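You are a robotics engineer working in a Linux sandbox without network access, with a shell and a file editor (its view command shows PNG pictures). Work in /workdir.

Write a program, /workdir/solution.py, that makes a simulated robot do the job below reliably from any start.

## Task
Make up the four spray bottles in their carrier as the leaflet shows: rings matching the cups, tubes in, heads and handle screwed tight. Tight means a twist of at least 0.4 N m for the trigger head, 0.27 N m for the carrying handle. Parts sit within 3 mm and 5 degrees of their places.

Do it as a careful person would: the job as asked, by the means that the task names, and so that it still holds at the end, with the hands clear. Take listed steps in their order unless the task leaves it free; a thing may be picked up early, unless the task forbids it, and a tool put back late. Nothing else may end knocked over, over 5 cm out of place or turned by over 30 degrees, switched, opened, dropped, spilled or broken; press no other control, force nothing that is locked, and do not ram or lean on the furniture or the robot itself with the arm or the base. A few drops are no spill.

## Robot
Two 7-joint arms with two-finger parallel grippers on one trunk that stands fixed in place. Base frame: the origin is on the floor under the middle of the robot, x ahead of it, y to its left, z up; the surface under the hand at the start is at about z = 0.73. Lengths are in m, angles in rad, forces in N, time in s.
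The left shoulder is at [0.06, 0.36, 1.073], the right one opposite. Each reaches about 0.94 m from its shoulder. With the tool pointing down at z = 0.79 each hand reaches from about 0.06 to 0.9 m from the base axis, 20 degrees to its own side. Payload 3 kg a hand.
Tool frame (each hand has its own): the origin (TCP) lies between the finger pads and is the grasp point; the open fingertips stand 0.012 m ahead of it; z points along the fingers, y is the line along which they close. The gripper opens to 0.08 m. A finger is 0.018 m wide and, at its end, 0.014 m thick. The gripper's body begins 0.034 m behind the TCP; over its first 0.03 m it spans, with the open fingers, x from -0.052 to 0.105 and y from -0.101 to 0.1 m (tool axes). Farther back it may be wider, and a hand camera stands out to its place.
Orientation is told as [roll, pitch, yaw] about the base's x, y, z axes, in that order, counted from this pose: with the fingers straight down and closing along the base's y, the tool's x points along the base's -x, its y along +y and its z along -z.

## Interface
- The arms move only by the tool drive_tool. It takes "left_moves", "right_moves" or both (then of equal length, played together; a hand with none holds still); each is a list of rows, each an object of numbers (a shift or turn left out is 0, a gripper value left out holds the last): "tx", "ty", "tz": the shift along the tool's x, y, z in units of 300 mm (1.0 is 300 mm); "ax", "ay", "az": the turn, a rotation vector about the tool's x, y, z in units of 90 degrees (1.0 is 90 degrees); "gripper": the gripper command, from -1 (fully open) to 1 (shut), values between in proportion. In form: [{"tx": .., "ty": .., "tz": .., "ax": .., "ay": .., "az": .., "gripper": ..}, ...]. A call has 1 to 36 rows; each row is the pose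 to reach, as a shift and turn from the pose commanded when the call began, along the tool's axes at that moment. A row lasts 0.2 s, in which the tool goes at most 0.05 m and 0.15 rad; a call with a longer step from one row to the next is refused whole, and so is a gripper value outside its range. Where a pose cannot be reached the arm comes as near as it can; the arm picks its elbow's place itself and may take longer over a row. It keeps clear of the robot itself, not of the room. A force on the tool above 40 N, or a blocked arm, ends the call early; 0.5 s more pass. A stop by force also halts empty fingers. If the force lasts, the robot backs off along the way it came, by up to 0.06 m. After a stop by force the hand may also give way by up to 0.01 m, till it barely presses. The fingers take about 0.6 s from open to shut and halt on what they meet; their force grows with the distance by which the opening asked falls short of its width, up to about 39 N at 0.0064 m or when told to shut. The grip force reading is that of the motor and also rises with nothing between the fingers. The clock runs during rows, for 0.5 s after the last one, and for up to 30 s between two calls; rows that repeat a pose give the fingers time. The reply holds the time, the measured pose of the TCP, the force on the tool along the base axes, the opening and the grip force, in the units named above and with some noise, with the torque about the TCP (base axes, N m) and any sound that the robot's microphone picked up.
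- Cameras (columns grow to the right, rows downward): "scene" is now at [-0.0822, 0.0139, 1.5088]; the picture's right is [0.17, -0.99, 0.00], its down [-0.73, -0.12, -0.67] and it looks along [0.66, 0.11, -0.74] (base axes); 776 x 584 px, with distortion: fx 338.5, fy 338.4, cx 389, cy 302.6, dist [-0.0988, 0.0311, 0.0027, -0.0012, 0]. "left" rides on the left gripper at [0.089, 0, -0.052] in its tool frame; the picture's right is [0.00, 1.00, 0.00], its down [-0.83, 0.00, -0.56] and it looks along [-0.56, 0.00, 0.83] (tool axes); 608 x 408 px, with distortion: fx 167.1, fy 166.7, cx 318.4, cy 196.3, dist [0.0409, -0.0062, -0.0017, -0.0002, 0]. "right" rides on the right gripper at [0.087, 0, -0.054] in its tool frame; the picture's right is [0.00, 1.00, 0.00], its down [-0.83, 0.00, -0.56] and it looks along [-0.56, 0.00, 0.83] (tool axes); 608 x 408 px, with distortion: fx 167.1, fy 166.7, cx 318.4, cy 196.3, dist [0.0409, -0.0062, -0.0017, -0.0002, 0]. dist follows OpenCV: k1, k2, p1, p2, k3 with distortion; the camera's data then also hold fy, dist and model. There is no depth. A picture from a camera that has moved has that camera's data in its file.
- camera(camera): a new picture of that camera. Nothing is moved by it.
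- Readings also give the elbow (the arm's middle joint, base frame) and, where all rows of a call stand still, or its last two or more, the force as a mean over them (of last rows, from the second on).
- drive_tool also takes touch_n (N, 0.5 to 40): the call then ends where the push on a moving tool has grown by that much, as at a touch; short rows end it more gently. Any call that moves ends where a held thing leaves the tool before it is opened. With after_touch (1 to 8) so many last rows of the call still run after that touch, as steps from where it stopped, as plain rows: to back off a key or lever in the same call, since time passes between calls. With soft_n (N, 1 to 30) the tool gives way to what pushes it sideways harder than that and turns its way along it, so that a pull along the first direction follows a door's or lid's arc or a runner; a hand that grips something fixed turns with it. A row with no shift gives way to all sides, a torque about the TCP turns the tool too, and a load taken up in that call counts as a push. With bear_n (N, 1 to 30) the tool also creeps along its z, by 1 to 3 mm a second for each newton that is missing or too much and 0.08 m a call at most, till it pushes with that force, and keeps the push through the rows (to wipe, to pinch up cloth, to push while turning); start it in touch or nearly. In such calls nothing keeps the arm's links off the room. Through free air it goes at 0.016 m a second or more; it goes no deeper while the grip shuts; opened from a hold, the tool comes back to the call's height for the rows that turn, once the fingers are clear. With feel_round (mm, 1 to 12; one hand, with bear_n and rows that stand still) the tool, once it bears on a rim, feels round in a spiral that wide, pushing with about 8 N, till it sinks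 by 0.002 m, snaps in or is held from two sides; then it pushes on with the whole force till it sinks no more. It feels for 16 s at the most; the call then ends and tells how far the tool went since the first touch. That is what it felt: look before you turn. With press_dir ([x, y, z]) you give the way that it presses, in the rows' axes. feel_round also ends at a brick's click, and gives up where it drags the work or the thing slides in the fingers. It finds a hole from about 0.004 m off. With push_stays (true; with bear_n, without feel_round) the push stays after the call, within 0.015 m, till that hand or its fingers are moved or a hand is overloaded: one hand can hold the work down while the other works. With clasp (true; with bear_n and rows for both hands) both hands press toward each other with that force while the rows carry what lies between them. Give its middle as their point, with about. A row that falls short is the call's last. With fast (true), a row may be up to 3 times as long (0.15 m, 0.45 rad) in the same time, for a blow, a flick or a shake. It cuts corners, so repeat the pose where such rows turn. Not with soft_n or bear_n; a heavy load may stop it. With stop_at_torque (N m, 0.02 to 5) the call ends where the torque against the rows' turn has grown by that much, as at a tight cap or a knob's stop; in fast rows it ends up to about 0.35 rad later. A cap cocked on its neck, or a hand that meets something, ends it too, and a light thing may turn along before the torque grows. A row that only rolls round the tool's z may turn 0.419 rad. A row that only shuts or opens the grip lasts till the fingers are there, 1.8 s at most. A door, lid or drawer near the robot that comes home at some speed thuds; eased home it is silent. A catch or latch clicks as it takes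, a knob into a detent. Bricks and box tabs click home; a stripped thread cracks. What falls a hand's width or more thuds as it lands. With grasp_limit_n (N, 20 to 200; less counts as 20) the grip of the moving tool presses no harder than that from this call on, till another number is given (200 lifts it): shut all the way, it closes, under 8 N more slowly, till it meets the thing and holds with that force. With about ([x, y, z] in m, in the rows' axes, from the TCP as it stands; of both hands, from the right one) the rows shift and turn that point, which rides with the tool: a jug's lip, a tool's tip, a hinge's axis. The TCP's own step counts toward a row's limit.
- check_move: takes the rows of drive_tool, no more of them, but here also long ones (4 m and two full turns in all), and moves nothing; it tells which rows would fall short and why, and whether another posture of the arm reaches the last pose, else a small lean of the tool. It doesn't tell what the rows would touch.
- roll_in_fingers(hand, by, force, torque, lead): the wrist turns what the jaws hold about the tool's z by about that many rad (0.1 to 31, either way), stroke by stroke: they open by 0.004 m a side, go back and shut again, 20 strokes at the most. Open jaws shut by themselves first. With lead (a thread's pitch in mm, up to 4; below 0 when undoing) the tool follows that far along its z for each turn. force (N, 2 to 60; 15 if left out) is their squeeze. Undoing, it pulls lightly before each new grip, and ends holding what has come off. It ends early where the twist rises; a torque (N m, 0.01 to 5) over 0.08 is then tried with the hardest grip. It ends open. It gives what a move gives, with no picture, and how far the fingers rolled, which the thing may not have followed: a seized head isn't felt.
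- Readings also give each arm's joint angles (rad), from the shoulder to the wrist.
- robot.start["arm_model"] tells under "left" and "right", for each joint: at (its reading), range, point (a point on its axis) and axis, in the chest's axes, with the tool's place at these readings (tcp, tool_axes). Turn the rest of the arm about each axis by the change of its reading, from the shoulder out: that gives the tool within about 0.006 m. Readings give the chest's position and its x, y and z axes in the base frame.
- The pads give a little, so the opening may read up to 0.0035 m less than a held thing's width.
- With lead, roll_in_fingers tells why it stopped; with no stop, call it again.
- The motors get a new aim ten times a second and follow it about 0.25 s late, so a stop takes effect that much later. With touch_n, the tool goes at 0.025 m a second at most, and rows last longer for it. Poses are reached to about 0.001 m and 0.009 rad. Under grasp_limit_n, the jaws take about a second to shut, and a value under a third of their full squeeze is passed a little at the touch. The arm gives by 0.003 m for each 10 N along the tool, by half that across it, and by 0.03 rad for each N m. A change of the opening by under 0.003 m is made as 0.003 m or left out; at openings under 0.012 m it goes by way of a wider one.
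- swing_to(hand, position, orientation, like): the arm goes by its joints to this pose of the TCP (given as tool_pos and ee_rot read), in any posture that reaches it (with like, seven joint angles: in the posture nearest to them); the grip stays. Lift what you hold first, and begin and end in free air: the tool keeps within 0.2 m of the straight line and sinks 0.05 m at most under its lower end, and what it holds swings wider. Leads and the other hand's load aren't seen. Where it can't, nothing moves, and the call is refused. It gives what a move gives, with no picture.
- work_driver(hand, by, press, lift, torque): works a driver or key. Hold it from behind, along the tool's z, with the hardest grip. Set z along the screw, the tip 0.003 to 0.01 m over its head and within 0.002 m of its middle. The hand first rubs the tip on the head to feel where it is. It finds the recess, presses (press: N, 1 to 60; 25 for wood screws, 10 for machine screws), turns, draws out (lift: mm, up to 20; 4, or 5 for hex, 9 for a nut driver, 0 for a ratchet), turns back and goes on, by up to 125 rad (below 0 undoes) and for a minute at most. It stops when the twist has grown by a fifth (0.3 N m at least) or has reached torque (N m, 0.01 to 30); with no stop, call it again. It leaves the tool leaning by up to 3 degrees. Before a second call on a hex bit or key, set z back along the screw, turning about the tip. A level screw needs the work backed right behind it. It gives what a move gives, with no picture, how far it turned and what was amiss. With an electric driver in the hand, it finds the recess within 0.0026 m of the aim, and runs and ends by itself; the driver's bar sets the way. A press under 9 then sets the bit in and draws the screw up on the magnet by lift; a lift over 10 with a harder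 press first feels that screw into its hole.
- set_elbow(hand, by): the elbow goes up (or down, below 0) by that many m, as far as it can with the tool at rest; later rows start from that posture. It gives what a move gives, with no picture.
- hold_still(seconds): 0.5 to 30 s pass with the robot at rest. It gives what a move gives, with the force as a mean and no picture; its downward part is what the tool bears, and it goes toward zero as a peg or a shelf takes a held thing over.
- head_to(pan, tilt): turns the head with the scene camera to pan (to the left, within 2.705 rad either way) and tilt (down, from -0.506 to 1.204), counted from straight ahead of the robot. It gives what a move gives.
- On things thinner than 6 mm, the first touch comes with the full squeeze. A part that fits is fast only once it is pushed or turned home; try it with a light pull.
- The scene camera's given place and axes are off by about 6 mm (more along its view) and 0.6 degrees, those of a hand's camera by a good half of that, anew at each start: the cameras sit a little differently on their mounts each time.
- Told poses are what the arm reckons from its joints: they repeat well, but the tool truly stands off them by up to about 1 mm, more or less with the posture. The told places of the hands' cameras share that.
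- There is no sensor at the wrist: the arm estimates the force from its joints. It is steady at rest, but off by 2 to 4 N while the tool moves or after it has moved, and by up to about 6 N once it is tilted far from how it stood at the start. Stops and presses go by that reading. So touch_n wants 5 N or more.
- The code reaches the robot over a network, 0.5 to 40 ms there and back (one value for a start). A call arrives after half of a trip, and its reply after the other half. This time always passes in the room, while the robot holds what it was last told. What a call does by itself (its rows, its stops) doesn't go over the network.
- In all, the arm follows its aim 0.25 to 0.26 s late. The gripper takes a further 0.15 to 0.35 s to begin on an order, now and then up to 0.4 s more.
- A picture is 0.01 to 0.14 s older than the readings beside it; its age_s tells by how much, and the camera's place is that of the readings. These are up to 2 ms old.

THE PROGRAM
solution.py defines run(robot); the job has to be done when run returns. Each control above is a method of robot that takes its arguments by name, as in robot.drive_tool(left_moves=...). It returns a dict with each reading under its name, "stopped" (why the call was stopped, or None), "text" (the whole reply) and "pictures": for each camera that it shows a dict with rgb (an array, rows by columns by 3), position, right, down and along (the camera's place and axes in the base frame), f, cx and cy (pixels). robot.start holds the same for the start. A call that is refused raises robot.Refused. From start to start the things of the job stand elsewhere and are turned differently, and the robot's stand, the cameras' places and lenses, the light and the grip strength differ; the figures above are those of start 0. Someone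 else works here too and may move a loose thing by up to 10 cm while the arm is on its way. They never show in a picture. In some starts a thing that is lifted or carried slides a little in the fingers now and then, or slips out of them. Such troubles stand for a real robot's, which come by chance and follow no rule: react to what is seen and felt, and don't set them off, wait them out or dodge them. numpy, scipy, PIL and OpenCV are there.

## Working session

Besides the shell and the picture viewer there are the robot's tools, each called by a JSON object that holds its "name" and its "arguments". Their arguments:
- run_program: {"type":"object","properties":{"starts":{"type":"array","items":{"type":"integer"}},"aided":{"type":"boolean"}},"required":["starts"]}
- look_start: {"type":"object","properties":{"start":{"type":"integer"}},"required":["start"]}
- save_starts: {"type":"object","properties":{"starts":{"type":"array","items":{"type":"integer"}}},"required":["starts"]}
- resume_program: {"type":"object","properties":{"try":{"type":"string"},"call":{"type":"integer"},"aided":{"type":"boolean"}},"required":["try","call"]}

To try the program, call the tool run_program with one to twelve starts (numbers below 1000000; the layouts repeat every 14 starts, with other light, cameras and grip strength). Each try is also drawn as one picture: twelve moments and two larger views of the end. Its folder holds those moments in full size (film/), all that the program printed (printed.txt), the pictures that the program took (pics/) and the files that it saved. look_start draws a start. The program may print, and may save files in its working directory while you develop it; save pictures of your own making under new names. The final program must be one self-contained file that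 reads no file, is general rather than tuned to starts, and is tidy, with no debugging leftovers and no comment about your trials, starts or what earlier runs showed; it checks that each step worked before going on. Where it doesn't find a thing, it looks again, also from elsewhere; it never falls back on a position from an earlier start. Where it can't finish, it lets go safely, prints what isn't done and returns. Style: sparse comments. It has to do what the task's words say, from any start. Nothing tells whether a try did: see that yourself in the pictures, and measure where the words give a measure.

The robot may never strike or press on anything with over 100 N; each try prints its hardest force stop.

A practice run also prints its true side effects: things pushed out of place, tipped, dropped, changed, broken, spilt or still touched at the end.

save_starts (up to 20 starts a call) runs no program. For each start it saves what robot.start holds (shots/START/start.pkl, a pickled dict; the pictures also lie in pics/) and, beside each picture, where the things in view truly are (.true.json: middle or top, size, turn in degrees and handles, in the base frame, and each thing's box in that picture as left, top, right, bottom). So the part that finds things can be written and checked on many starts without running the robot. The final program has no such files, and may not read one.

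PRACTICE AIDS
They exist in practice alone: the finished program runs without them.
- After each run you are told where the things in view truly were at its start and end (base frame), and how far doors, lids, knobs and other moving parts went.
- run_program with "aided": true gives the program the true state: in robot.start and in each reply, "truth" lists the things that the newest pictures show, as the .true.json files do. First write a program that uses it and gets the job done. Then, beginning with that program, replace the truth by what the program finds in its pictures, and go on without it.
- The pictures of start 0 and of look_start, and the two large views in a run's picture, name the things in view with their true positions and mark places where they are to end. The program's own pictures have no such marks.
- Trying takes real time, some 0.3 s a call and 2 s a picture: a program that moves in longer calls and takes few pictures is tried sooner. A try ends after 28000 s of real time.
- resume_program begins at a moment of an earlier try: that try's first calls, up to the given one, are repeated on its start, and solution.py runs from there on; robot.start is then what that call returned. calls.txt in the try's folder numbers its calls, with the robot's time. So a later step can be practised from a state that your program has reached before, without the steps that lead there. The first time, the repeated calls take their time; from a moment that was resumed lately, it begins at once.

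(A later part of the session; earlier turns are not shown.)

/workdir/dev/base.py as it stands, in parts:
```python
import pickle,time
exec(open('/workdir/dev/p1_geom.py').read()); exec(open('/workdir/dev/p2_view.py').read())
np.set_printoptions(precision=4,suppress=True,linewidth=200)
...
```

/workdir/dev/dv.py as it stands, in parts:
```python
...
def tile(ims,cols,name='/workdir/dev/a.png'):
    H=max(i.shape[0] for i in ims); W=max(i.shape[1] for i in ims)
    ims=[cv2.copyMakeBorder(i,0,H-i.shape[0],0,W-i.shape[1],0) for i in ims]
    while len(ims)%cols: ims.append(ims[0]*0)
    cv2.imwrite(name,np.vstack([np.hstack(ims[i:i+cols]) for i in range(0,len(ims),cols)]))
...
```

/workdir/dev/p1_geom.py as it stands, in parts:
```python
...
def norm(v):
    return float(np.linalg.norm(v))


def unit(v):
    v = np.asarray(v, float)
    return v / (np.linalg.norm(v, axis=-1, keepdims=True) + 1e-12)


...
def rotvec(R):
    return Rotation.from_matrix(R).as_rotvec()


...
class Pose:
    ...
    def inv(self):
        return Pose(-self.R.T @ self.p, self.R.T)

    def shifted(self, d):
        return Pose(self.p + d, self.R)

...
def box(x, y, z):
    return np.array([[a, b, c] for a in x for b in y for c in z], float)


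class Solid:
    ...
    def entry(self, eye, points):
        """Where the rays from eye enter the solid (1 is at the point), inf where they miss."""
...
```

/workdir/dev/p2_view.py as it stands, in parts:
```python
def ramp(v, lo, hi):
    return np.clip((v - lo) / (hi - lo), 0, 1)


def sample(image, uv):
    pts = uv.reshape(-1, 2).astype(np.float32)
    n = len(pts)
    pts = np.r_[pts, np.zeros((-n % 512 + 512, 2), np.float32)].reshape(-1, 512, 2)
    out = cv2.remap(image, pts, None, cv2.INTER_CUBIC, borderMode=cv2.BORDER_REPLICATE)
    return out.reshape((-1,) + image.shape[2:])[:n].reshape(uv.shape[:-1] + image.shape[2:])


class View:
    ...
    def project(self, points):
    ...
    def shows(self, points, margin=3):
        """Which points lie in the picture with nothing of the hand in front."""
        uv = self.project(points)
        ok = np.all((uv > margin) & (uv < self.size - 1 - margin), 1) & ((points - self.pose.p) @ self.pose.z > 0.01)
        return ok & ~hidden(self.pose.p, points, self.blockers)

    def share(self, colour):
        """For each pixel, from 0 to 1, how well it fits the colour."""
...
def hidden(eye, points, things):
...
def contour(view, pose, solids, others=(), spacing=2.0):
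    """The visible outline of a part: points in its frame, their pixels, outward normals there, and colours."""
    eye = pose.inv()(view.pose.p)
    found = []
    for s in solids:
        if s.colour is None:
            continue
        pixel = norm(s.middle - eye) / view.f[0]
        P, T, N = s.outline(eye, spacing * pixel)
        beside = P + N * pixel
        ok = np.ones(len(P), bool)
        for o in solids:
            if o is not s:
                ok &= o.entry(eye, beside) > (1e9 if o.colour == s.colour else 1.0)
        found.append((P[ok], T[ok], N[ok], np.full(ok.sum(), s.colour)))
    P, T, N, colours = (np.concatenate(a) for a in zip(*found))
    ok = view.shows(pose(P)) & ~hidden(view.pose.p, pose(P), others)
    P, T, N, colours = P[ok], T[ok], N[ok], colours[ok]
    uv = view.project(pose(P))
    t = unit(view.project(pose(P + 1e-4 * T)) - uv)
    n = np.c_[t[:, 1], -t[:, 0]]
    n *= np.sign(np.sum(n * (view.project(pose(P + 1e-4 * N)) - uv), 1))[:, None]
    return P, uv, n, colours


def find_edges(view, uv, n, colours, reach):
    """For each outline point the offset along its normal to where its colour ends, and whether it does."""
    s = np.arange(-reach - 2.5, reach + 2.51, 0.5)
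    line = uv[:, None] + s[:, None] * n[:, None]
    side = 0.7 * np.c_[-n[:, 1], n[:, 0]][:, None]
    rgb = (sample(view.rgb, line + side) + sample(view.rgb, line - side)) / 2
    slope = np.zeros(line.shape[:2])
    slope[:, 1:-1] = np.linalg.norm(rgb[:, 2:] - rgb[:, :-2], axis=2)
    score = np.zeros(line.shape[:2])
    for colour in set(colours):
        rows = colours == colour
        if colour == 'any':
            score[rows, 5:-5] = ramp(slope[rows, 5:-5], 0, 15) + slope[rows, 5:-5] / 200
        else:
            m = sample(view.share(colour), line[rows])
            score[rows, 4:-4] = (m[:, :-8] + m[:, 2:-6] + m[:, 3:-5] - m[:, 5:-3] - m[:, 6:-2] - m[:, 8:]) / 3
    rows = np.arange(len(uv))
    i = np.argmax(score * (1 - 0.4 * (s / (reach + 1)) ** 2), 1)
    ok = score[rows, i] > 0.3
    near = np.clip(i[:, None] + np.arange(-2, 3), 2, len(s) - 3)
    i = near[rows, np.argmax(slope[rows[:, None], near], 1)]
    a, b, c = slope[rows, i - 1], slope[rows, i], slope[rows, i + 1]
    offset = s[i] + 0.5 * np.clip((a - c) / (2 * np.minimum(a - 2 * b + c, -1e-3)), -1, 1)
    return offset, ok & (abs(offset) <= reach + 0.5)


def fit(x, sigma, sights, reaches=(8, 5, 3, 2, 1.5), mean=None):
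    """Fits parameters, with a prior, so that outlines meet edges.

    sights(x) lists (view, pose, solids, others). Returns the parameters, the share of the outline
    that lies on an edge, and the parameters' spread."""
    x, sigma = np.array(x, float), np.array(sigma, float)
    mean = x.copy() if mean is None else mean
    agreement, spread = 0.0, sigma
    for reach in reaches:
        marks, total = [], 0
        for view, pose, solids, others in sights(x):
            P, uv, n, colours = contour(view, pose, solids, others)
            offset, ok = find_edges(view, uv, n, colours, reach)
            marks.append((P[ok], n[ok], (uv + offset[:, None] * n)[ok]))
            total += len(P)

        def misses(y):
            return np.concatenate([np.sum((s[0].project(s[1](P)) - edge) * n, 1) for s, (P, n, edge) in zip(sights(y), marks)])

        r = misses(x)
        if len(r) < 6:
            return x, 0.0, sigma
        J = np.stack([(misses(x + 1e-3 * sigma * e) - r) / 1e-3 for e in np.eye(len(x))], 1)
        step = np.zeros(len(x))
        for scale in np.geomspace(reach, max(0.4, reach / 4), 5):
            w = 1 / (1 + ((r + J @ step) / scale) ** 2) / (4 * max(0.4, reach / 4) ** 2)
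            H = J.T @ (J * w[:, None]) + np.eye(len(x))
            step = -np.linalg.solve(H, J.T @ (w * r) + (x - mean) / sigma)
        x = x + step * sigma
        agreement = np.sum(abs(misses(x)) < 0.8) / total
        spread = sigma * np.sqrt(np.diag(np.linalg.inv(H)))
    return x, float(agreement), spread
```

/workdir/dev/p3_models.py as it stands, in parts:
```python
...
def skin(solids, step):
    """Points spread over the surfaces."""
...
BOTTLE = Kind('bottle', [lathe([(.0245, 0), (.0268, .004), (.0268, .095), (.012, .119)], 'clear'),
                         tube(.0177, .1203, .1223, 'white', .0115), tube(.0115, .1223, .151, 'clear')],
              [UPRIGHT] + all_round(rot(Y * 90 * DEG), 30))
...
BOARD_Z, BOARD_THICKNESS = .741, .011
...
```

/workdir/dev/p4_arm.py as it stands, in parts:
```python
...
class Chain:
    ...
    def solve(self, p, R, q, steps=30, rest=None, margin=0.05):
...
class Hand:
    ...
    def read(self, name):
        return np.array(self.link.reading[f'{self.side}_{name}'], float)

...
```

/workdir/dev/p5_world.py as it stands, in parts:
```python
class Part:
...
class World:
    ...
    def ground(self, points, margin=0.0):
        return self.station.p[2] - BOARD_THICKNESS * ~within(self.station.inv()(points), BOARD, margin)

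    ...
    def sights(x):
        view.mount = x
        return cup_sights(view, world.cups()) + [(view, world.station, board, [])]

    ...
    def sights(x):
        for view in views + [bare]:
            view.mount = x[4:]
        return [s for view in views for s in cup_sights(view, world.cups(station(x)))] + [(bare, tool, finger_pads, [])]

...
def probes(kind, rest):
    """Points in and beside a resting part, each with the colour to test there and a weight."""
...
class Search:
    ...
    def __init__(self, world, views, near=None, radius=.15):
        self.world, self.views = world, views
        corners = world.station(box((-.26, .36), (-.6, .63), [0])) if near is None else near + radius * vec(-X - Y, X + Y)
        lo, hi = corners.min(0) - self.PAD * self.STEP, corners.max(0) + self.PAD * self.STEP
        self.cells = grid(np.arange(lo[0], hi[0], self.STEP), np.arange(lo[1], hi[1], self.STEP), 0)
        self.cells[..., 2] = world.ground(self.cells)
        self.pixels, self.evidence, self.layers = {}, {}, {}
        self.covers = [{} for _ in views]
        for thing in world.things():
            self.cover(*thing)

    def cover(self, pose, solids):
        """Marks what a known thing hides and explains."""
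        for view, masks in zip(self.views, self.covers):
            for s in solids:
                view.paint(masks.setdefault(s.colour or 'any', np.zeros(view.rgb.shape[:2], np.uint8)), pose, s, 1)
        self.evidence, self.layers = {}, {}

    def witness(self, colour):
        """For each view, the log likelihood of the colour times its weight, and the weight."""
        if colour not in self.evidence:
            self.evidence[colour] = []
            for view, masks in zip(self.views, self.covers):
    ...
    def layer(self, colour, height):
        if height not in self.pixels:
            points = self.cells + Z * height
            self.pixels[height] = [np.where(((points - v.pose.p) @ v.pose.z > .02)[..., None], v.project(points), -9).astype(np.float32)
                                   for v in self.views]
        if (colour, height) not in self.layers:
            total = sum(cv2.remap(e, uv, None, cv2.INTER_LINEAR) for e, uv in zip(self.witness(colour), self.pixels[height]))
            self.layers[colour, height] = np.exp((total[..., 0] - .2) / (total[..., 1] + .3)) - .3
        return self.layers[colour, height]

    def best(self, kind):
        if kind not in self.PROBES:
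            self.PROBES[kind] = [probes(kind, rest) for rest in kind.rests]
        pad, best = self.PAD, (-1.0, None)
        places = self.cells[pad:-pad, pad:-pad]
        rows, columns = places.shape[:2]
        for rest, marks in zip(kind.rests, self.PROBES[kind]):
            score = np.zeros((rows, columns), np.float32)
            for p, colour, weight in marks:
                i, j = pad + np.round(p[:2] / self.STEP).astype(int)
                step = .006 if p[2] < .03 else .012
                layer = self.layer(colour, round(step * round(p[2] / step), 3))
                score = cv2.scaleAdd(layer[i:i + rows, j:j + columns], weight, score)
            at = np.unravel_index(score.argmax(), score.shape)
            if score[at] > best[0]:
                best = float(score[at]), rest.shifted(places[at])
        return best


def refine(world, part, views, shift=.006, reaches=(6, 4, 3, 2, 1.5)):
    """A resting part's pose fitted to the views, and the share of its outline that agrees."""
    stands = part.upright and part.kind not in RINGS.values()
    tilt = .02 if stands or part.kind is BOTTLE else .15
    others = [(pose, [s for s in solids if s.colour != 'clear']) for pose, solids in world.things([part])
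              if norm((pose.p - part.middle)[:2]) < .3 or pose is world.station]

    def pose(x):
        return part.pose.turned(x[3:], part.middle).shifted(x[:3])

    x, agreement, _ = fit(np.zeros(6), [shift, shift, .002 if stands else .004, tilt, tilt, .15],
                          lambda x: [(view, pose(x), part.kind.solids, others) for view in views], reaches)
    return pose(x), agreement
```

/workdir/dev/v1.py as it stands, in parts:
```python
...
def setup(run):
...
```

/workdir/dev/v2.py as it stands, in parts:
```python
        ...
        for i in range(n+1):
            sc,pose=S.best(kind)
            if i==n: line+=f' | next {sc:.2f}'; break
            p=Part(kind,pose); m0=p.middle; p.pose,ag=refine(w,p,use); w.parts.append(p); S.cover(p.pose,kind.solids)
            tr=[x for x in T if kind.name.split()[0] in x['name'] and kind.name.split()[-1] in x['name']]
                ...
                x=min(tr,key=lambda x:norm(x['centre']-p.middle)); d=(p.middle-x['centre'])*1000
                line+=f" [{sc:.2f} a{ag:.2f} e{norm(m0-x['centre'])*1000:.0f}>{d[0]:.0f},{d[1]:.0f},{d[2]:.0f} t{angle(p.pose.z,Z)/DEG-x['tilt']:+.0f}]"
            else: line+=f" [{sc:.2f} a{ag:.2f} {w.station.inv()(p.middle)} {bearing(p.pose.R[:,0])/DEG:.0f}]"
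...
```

View /workdir/dev/a.png

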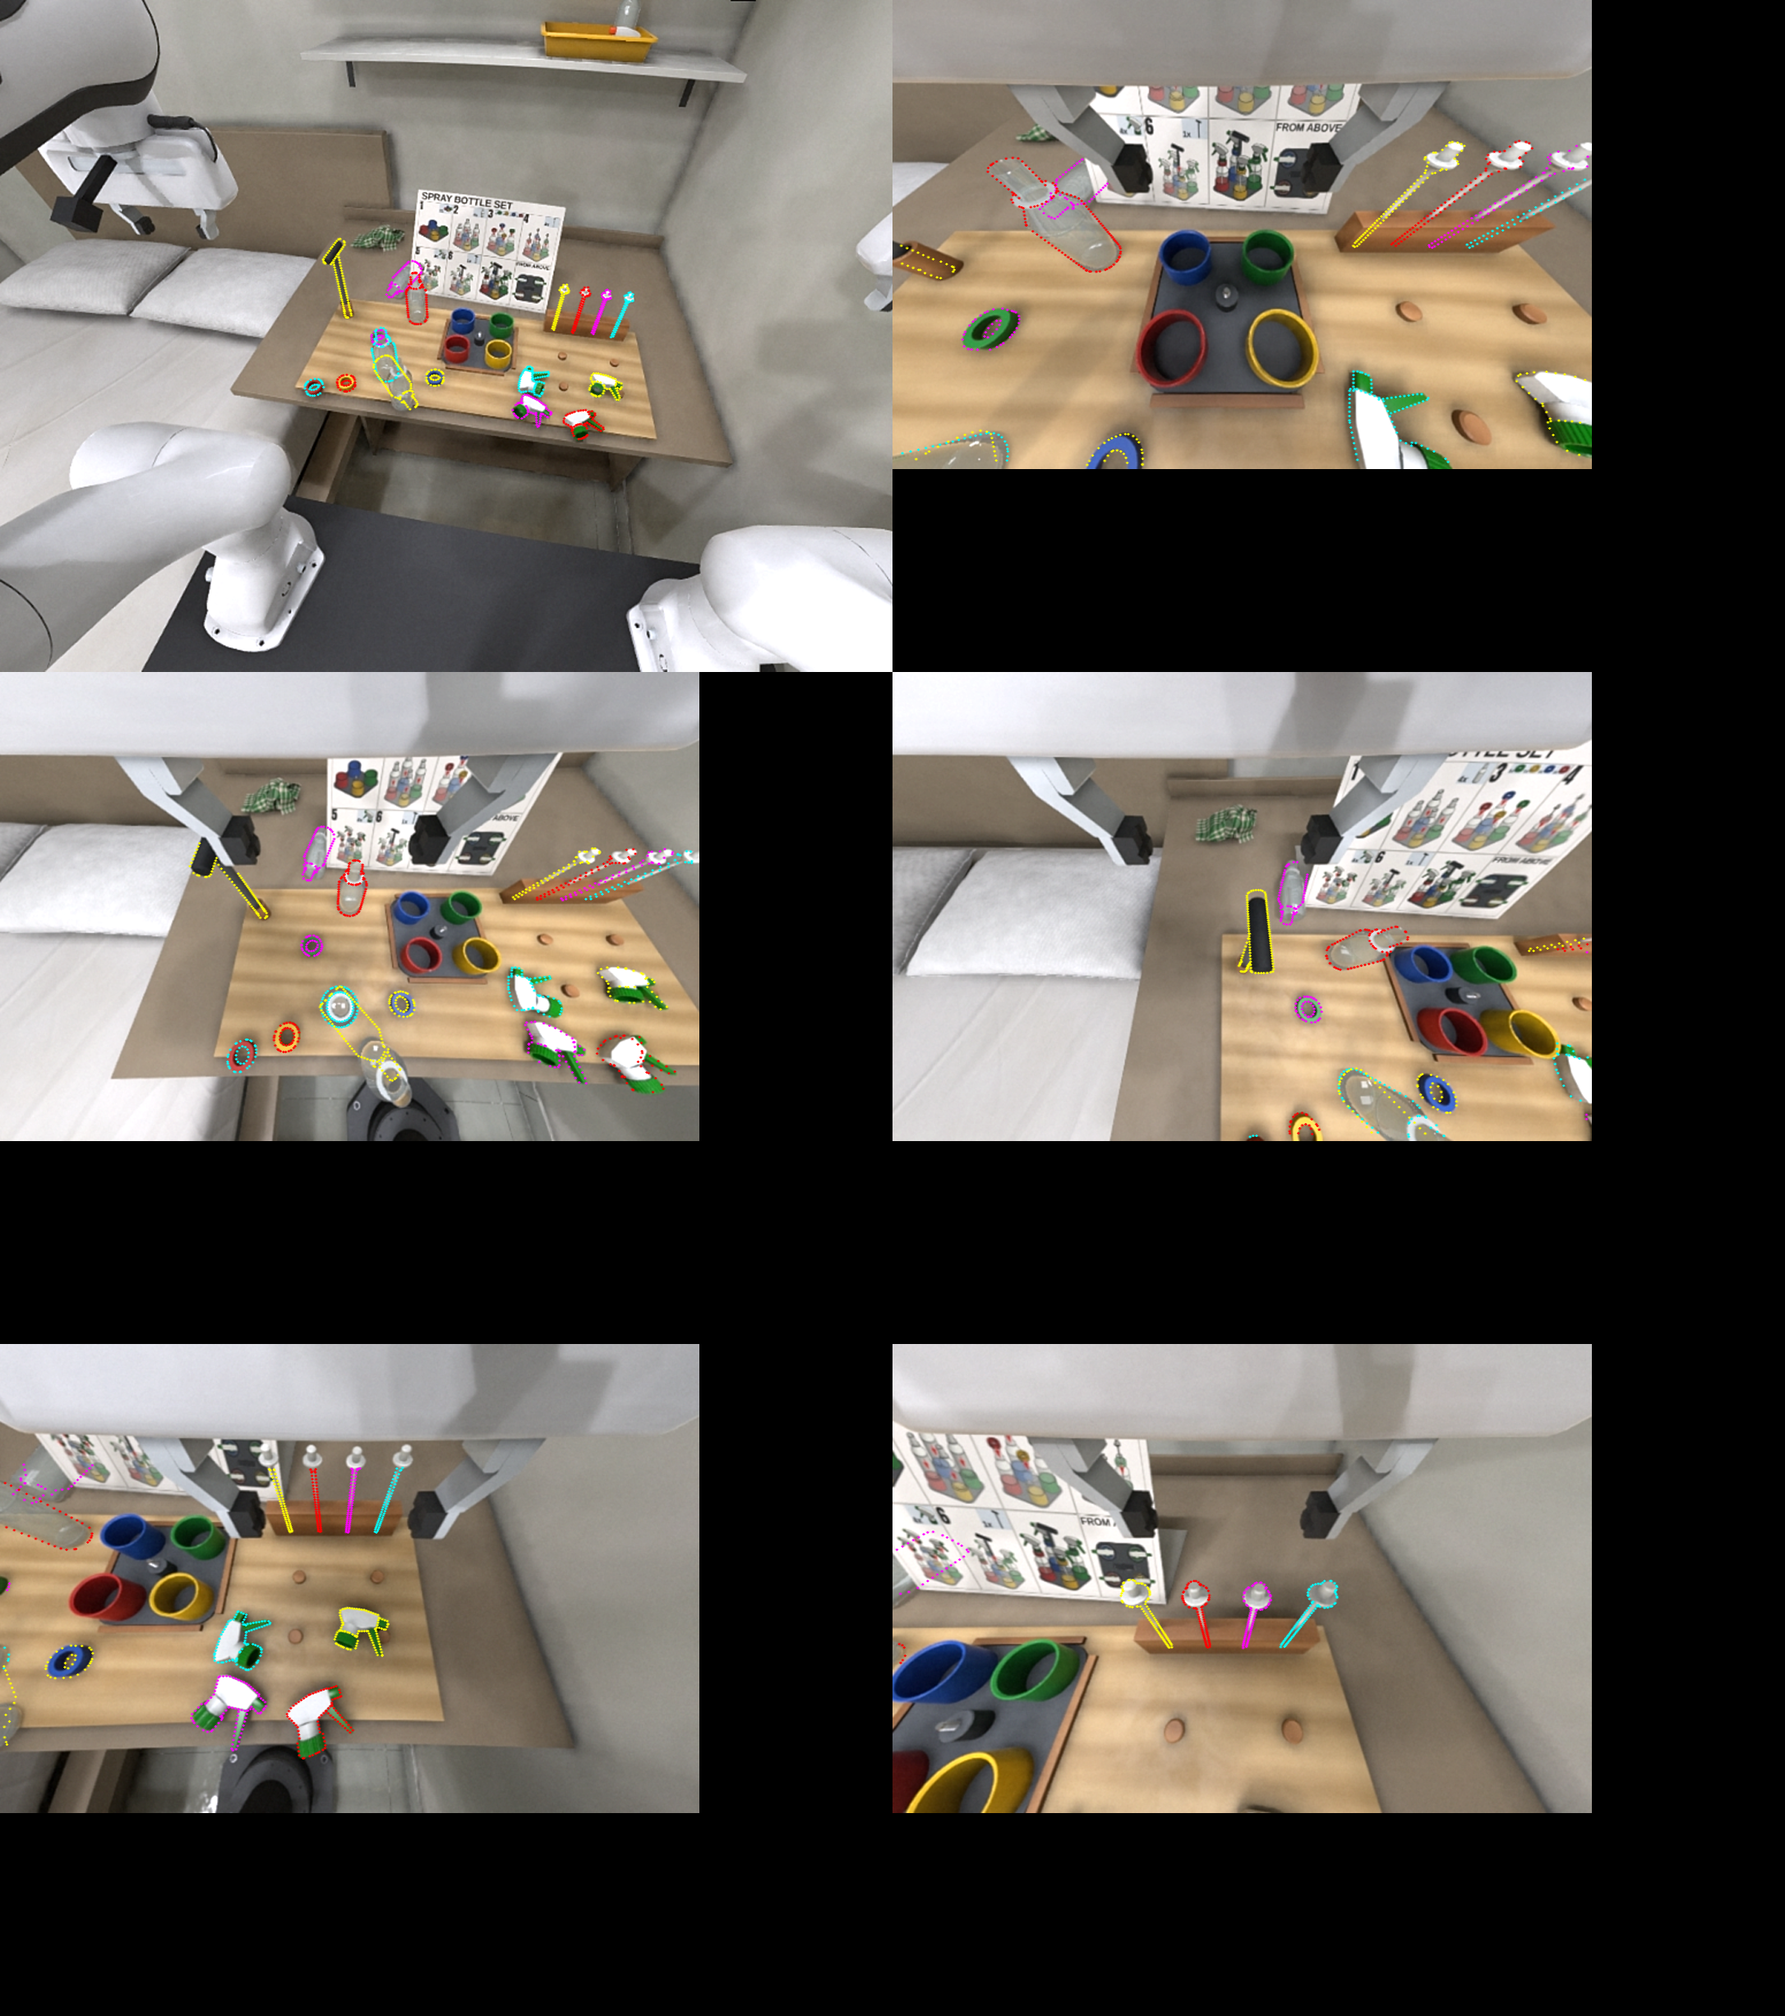

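```bash
cd /workdir/dev; python3 - <<'EOF'
s=open('p2_view.py').read()
a=s.index("def fit(")
s=s[:a]+'''def fit(x, sigma, sights, reaches=(8, 5, 3, 2, 1.5), mean=None):
    """Fits parameters, with a prior, so that outlines meet edges; blur may swell all outlines alike.

    sights(x) lists (view, pose, solids, others). Returns the parameters, the share of the outline
    that lies on an edge, and the parameters' spread."""
    mean = np.r_[x if mean is None else mean, 0.0]
    x, sigma = np.r_[x, 0.0], np.r_[sigma, 0.3]
    agreement, spread = 0.0, sigma
    for reach in reaches:
        marks, total = [], 0
        for view, pose, solids, others in sights(x[:-1]):
            P, uv, n, colours = contour(view, pose, solids, others)
            offset, ok = find_edges(view, uv, n, colours, reach)
            marks.append((P[ok], n[ok], (uv + offset[:, None] * n)[ok]))
            total += len(P)

        def misses(y):
            return y[-1] + np.concatenate([np.sum((s[0].project(s[1](P)) - edge) * n, 1) for s, (P, n, edge) in zip(sights(y[:-1]), marks)])

        r = misses(x)
        if len(r) < 6:
            return x[:-1], 0.0, sigma[:-1]
        J = np.stack([(misses(x + 1e-3 * sigma * e) - r) / 1e-3 for e in np.eye(len(x))], 1)
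        step = np.zeros(len(x))
        for scale in np.geomspace(reach, max(0.4, reach / 4), 5):
            w = 1 / (1 + ((r + J @ step) / scale) ** 2) / (8 * max(0.4, reach / 4) ** 2)
            H = J.T @ (J * w[:, None]) + np.eye(len(x))
            step = -np.linalg.solve(H, J.T @ (w * r) + (x - mean) / sigma)
        x = x + step * sigma
        agreement = np.sum(abs(misses(x)) < 0.9) / total
        spread = sigma * np.sqrt(np.diag(np.linalg.inv(H)))
    return x[:-1], float(agreement), spread[:-1]
'''
s=s.replace("""    ok = view.shows(pose(P)) & ~hidden(view.pose.p, pose(P), others)
""","""    ok = view.shows(pose(P)) & ~hidden(view.pose.p, pose(P), others)
    if 'clear' in colours:
        ok &= (colours != 'clear') | (sample(np.float32(view.ground), view.project(pose(P))) > 0.5)
""")
s=s.replace("""    s = np.arange(-reach - 2.5""","""    if not len(uv):
        return np.zeros(0), np.zeros(0, bool)
    s = np.arange(-reach - 2.5""")
s=s.replace("""        for s in solids:
            out |= s.entry(e, q) < 0.99
""","""        rays = unit(q - e)
        for s in solids:
            near = np.linalg.norm(np.cross(rays, s.middle - e), axis=1) < s.radius
            if near.any():
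                out[near] |= s.entry(e, q[near]) < 0.99
""")
open('p2_view.py','w').write(s)
s=open('p5_world.py').read()
s=s.replace("""        self.covers = [{} for _ in views]
""","""        self.covers, self.taken = [{} for _ in views], []
""")
s=s.replace("""        self.evidence, self.layers = {}, {}

    def witness""","""        for s in solids:
            corners = pose(s.middle + .85 * (s.verts - s.middle))
            cells = ((corners - self.cells[0, 0])[:, 1::-1] / self.STEP).round().astype(np.int32)
            if s.colour != 'any':
                self.taken.append((cv2.convexHull(cells), corners[:, 2].min() - BOARD_Z, corners[:, 2].max() - BOARD_Z))
        self.evidence, self.layers = {}, {}

    def witness""")
s=s.replace("""            self.layers[colour, height] = np.exp((total[..., 0] - .2) / (total[..., 1] + .3)) - .3
""","""            self.layers[colour, height] = np.exp((total[..., 0] - .2) / (total[..., 1] + .3)) - .3
            for outline, low, high in self.taken:
                if low < height < high:
                    cv2.fillConvexPoly(self.layers[colour, height], outline, -.3)
""")
a=s.index("    def best(self, kind)"); b=s.index("def refine(")
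s=s[:a]+'''    def candidates(self, kind):
        """The best place for each way to rest, best first."""
        if kind not in self.PROBES:
            self.PROBES[kind] = [probes(kind, rest) for rest in kind.rests]
        pad, found = self.PAD, []
        places = self.cells[pad:-pad, pad:-pad]
        rows, columns = places.shape[:2]
        for rest, marks in zip(kind.rests, self.PROBES[kind]):
            score = np.zeros((rows, columns), np.float32)
            for p, colour, weight in marks:
                i, j = pad + np.round(p[:2] / self.STEP).astype(int)
                step = .006 if p[2] < .03 else .012
                layer = self.layer(colour, round(step * round(p[2] / step), 3))
                score = cv2.scaleAdd(layer[i:i + rows, j:j + columns], weight, score)
            at = np.unravel_index(score.argmax(), score.shape)
            found.append((float(score[at]), rest.shifted(places[at])))
        return sorted(found, key=lambda f: -f[0])

    def best(self, kind):
        """The likeliest part of that kind, and how sure it is."""
        tried, found = [], []
        for score, pose in self.candidates(kind):
            if len(tried) < 4 and all(norm(pose.p - p.p) > .03 or norm(rotvec(pose.R @ p.R.T)) > .7 for p in tried):
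                tried.append(pose)
                part = Part(kind, pose)
                part.pose, agreement = refine(self.world, part, self.views)
                found.append((score * agreement, part, score, agreement))
        return max(found, key=lambda f: f[0])


'''+s[b:]
s=s.replace("""    tilt = .02 if stands or part.kind is BOTTLE else .15
""","""    uneven = np.ptp(world.ground(part.pose(part.kind.skin[::5]) + box((-.006, .006), (-.006, .006), [0])[:, None])) > 0
    tilt = .01 if stands else .03 if part.kind is BOTTLE else .25 if uneven else .1
""")
s=s.replace("[shift, shift, .002 if stands else .004, tilt, tilt, .15]","[shift, shift, .004 if uneven else .001, tilt, tilt, .15]")
open('p5_world.py','w').write(s)
s=open('v2.py').read()
s=s.replace("sc,pose=S.best(kind)","_,p,sc,ag=S.best(kind)").replace("f' | next {sc:.2f}'","f' | next {sc:.2f} a{ag:.2f}'").replace("p=Part(kind,pose); m0=p.middle; p.pose,ag=refine(w,p,use); ","").replace("""e{norm(m0-x['centre'])*1000:.0f}>""","")
open('v2.py','w').write(s)
EOF
python3 v2.py 0,1,4,5,6,9,10 018_start0 018_start2 018_start3 019_start26 019_start19 > /tmp/o1 & python3 v2.py 0,1,4,5,6,9,10 019_start20 019_start22 019_start24 019_start27 >/tmp/o2; wait; cat /tmp/o1 /tmp/o2
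```

```text
018_start0
   trigge  [0.60 a0.78 -1,-0,1 t-1] [0.56 a0.78 -1,1,2 t+4] [0.57 a0.77 -1,0,4 t+2] [0.58 a0.60 -0,-0,2 t-2] | next 0.39 a0.05
   blue r  [0.88 a0.76 -1,-0,3 t+2] | next 0.21 a0.00
   green   [0.65 a0.76 -1,-1,3 t+1] | next 0.21 a0.00
   red ri  [0.80 a0.97 -1,-1,2 t+1] | next 0.21 a0.00
   yellow  [0.83 a0.96 -1,-1,1 t+2] | next 0.21 a0.00
   handle  [0.46 a0.68 [0.0487 0.3843 0.1135] -0] | next 0.41 a0.13
   bottle  [0.73 a0.68 -1,-1,2 t+0] [0.72 a0.60 -1,-1,2 t+0] [0.73 a0.51 -1,-1,2 t+1] [0.51 a0.22 29,30,-50 t+90] | next 0.47 a0.37
   dip tu  [0.46 a0.66 -2,1,1 t-1] [0.45 a0.66 -1,0,1 t+0] [0.43 a0.27 -316,343,-10 t-1] [0.41 a0.64 -2,-1,2 t+0] | next 0.43 a0.16
   time 14.0
018_start2
   trigge  [0.68 a0.79 -0,-1,0 t-0] [0.63 a0.67 -1,0,2 t-2] [0.57 a0.70 -1,-1,1 t-1] [0.54 a0.66 0,-1,2 t-1] | next 0.33 a0.07
   blue r  [0.84 a0.88 0,-2,-1 t+2] | next 0.20 a0.00
   green   [0.82 a0.91 0,-0,-1 t-1] | next 0.20 a0.00
   red ri  [0.88 a0.86 1,-2,1 t+1] | next 0.20 a0.88
   yellow  [0.80 a0.87 -1,-0,0 t-3] | next 0.21 a0.00
   handle  [0.46 a0.66 [0.0487 0.3844 0.1133] -0] | next 0.39 a0.21
   bottle  [0.80 a0.54 0,-2,1 t-1] [0.71 a0.55 0,-1,1 t+0] [0.68 a0.50 -0,-1,1 t+0] [0.65 a0.54 0,-1,1 t+0] | next 0.53 a0.37
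   dip tu  [0.39 a0.66 -1,0,1 t+0] [0.38 a0.54 -2,1,1 t-1] [0.42 a0.30 194,35,-80 t+88] [0.36 a0.51 -1,-1,1 t-0] | next 0.35 a0.52
   time 11.7
018_start3
   trigge  [0.63 a0.79 1,0,1 t-1] [0.66 a0.67 1,-1,-0 t-2] [0.51 a0.83 1,-0,1 t-1] [0.61 a0.61 1,0,1 t-0] | next 0.29 a0.06
   blue r  [0.84 a0.87 1,1,1 t-0] | next 0.20 a0.00
   green   [0.67 a0.81 0,1,2 t+3] | next 0.20 a0.00
   red ri  [0.90 a0.87 1,2,2 t+1] | next 0.20 a0.00
   yellow  [0.55 a0.51 2,3,0 t+1] | next 0.22 a0.09
   handle  [0.38 a0.64 [0.0499 0.385  0.1142] 179] | next 0.35 a0.23
   bottle  [0.73 a0.59 0,2,2 t+0] [0.69 a0.56 1,2,1 t+0] [0.67 a0.50 1,2,1 t+0] [0.54 a0.56 1,0,-1 t+0] | next 0.35 a0.35
   dip tu  [0.37 a0.61 1,0,1 t+0] [0.36 a0.53 1,-0,2 t-1] [0.36 a0.58 1,1,1 t+0] [0.34 a0.19 271,543,-80 t+87] | next 0.34 a0.20
   time 12.0
019_start26
   trigge  [0.64 a0.69 -0,1,0 t+1] [0.66 a0.66 1,1,2 t-1] [0.62 a0.62 -1,1,1 t-1] [0.55 a0.69 -0,0,-2 t-1] | next 0.33 a0.09
   blue r  [0.82 a0.75 1,1,-1 t-6] | next 0.21 a0.00
   green   [0.83 a0.69 -1,2,1 t+2] | next 0.21 a0.00
   red ri  [0.89 a0.92 -0,2,-0 t+2] | next 0.21 a0.00
   yellow  [0.70 a0.96 -1,2,-1 t-2] | next 0.21 a0.00
   handle  [0.42 a0.66 [0.0505 0.3853 0.1144] 180] | next 0.42 a0.54
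   bottle  [0.72 a0.61 -0,3,1 t+0] [0.78 a0.56 -0,3,1 t-0] [0.70 a0.57 -1,3,-2 t-0] [0.69 a0.56 -0,2,1 t+0] | next 0.46 a0.35
   dip tu  [0.43 a0.66 1,1,-0 t+0] [0.40 a0.66 2,1,0 t+1] [0.40 a0.54 -0,1,1 t-0] [0.45 a0.18 128,405,-80 t+86] | next 0.37 a0.57
   time 11.1
019_start19
   trigge  [0.71 a0.67 -0,1,0 t-1] [0.64 a0.66 -0,1,-0 t+0] [0.62 a0.67 1,1,-1 t-1] [0.66 a0.62 -1,2,1 t-1] | next 0.30 a0.08
   blue r  [0.76 a0.75 -0,2,1 t+2] | next 0.20 a0.00
   green   [0.78 a0.89 0,2,0 t+2] | next 0.20 a0.00
   red ri  [0.73 a0.89 -0,2,1 t+2] | next 0.20 a0.00
   yellow  [0.44 a0.51 -1,3,0 t+1] | next 0.24 a0.05
   handle  [0.43 a0.72 [0.0507 0.3855 0.1137] 180] | next 0.46 a0.16
   bottle  [0.77 a0.51 0,2,2 t+0] [0.76 a0.56 -0,2,1 t+0] [0.72 a0.66 0,2,1 t+0] [0.71 a0.59 0,2,0 t+0] | next 0.49 a0.36
   dip tu  [0.44 a0.66 -1,1,1 t+0] [0.41 a0.74 -0,2,1 t+0] [0.49 a0.32 179,352,-80 t+87] [0.39 a0.59 -1,1,1 t+0] | next 0.38 a0.48
   time 10.1
019_start20
   trigge  [0.58 a0.71 0,1,4 t-1] [0.58 a0.66 1,-0,0 t-2] [0.57 a0.68 1,-1,2 t-1] [0.47 a0.64 2,-1,-1 t-1] | next 0.32 a0.07
   blue r  [0.87 a0.85 1,1,1 t+3] | next 0.21 a0.00
   green   [0.88 a0.68 1,2,1 t+1] | next 0.25 a0.32
   red ri  [0.80 a0.93 1,1,-0 t+4] | next 0.21 a0.00
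   yellow  [0.69 a0.59 2,2,1 t+1] | next 0.24 a0.00
   handle  [0.41 a0.65 [0.0522 0.3867 0.114 ] -180] | next 0.41 a0.18
   bottle  [0.68 a0.50 1,2,1 t+0] [0.67 a0.48 3,3,0 t+0] [0.65 a0.51 1,3,1 t+0] [0.68 a0.31 -1,-11,-0 t+0] | next 0.48 a0.37
   dip tu  [0.43 a0.27 250,43,-80 t+85] [0.38 a0.15 265,567,-80 t+86] [0.33 a0.35 6,-1,-1 t+0] [0.32 a0.31 3,1,-0 t-1] | next 0.37 a0.14
   time 13.3
019_start22
   trigge  [0.64 a0.75 0,0,2 t-0] [0.62 a0.66 0,0,0 t-0] [0.62 a0.66 -1,-0,3 t+1] [0.59 a0.55 -1,-0,4 t+1] | next 0.28 a0.13
   blue r  [0.64 a0.63 1,-2,1 t+1] | next 0.20 a0.00
   green   [0.71 a0.75 -1,-2,2 t+1] | next 0.20 a0.00
   red ri  [0.69 a0.70 1,-2,1 t+2] | next 0.20 a0.00
   yellow  [0.87 a0.79 1,-1,0 t+1] | next 0.22 a0.03
   handle  [0.39 a0.61 [0.0544 0.3862 0.1135] 180] | next 0.36 a0.16
   bottle  [0.70 a0.54 2,-2,-0 t-1] [0.65 a0.45 -0,-2,1 t+0] [0.62 a0.42 -0,-1,0 t+1] [0.57 a0.69 0,-1,0 t+0] | next 0.47 a0.24
   dip tu  [0.50 a0.25 149,-25,-80 t+88] [0.57 a0.18 -339,714,-80 t+87] [0.41 a0.31 124,339,-80 t+90] [0.43 a0.18 -318,-229,-80 t+87] | next 0.38 a0.24
   time 11.5
019_start24
   trigge  [0.68 a0.69 -1,0,1 t-1] [0.62 a0.74 -0,-0,-1 t-1] [0.61 a0.75 -0,1,1 t-0] [0.59 a0.66 0,1,1 t-1] | next 0.34 a0.08
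   blue r  [0.90 a0.82 -1,2,2 t+1] | next 0.21 a0.00
   green   [0.90 a0.90 0,2,1 t+1] | next 0.21 a0.00
   red ri  [0.87 a0.81 -1,1,2 t+2] | next 0.21 a0.00
   yellow  [0.87 a0.70 -2,2,1 t-6] | next 0.21 a0.00
   handle  [0.43 a0.68 [0.0503 0.3856 0.1145] 180] | next 0.49 a0.11
   bottle  [0.76 a0.58 -0,2,1 t+0] [0.67 a0.35 1,-27,-0 t-0] [0.64 a0.75 -1,1,0 t+0] [0.62 a0.57 -1,2,2 t+0] | next 0.54 a0.34
   dip tu  [0.56 a0.42 162,344,-81 t+87] [0.39 a0.26 36,13,-12 t+0] [0.38 a0.23 264,318,-80 t+85] [0.36 a0.53 0,0,-0 t-1] | next 0.39 a0.15
   time 11.4
019_start27
   trigge  [0.64 a0.70 0,-1,-0 t-5] [0.70 a0.64 0,0,2 t-1] [0.56 a0.71 -0,-1,0 t-0] [0.54 a0.69 0,-1,-0 t-4] | next 0.35 a0.06
   blue r  [0.87 a0.70 -0,0,0 t-4] | next 0.21 a0.00
   green   [0.86 a0.81 -0,1,0 t+2] | next 0.21 a0.00
   red ri  [0.86 a0.88 1,1,-0 t+2] | next 0.21 a0.00
   yellow  [0.88 a0.80 0,1,1 t+1] | next 0.21 a0.00
   handle  [0.44 a0.67 [0.0517 0.3858 0.1142] 180] | next 0.43 a0.50
   bottle  [0.76 a0.62 1,1,1 t+0] [0.75 a0.58 -1,2,2 t+0] [0.73 a0.64 1,1,2 t+0] [0.68 a0.42 -3,-29,-1 t-0] | next 0.38 a0.39
   dip tu  [0.45 a0.67 1,-0,-0 t-1] [0.45 a0.15 172,-61,-80 t+88] [0.41 a0.21 270,533,-80 t+85] [0.41 a0.25 16,-19,-2 t-1] | next 0.43 a0.20
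   time 11.3
```

```bash
cd /workdir/dev; cat > v3.py <<'EOF'
from v1 import *
ims=[]
for run,idx in (('018_start0',(0,9,10)),('019_start24',(0,9,10)),('019_start22',(0,9,10)),('019_start20',(0,9,10))):
    sh,w,V,T=setup(run)
    for i in idx:
        v=V[i]; v.share('red'); a,b=v.maps['a'],v.maps['b']
        r=cv2.GaussianBlur(a-b,(0,0),.8)/v.tint
        k=cv2.getStructuringElement(cv2.MORPH_ELLIPSE,(13,13))
        small=cv2.medianBlur(cv2.resize(np.float32(np.minimum(r,1.05)*v.ground),None,fx=.25,fy=.25,interpolation=cv2.INTER_AREA),3)
        bg=cv2.resize(cv2.morphologyEx(small,cv2.MORPH_CLOSE,k),r.shape[::-1]).clip(.7,1.05)
        g=lambda m:(np.clip(m,0,1)*255).astype(np.uint8)
        im=np.hstack([np.clip(v.rgb[...,::-1],0,255).astype(np.uint8),np.dstack([g((1.1-r)*v.ground)]*3),np.dstack([g(ramp(r/bg,.88,.62)*v.ground)]*3)])
        W=im.shape[1]//3
        im=im.reshape(im.shape[0],3,W,3)
        im=im[130:400,:,150:470] if i==0 else im[::-1,:,::-1][70:340,:,80:400] if i==9 else im[::-1,:,::-1][90:360,:,180:500]
        ims.append(im.reshape(270,-1,3))
tile(ims,2)
EOF
python3 v3.py
```

```text
(no output)
```

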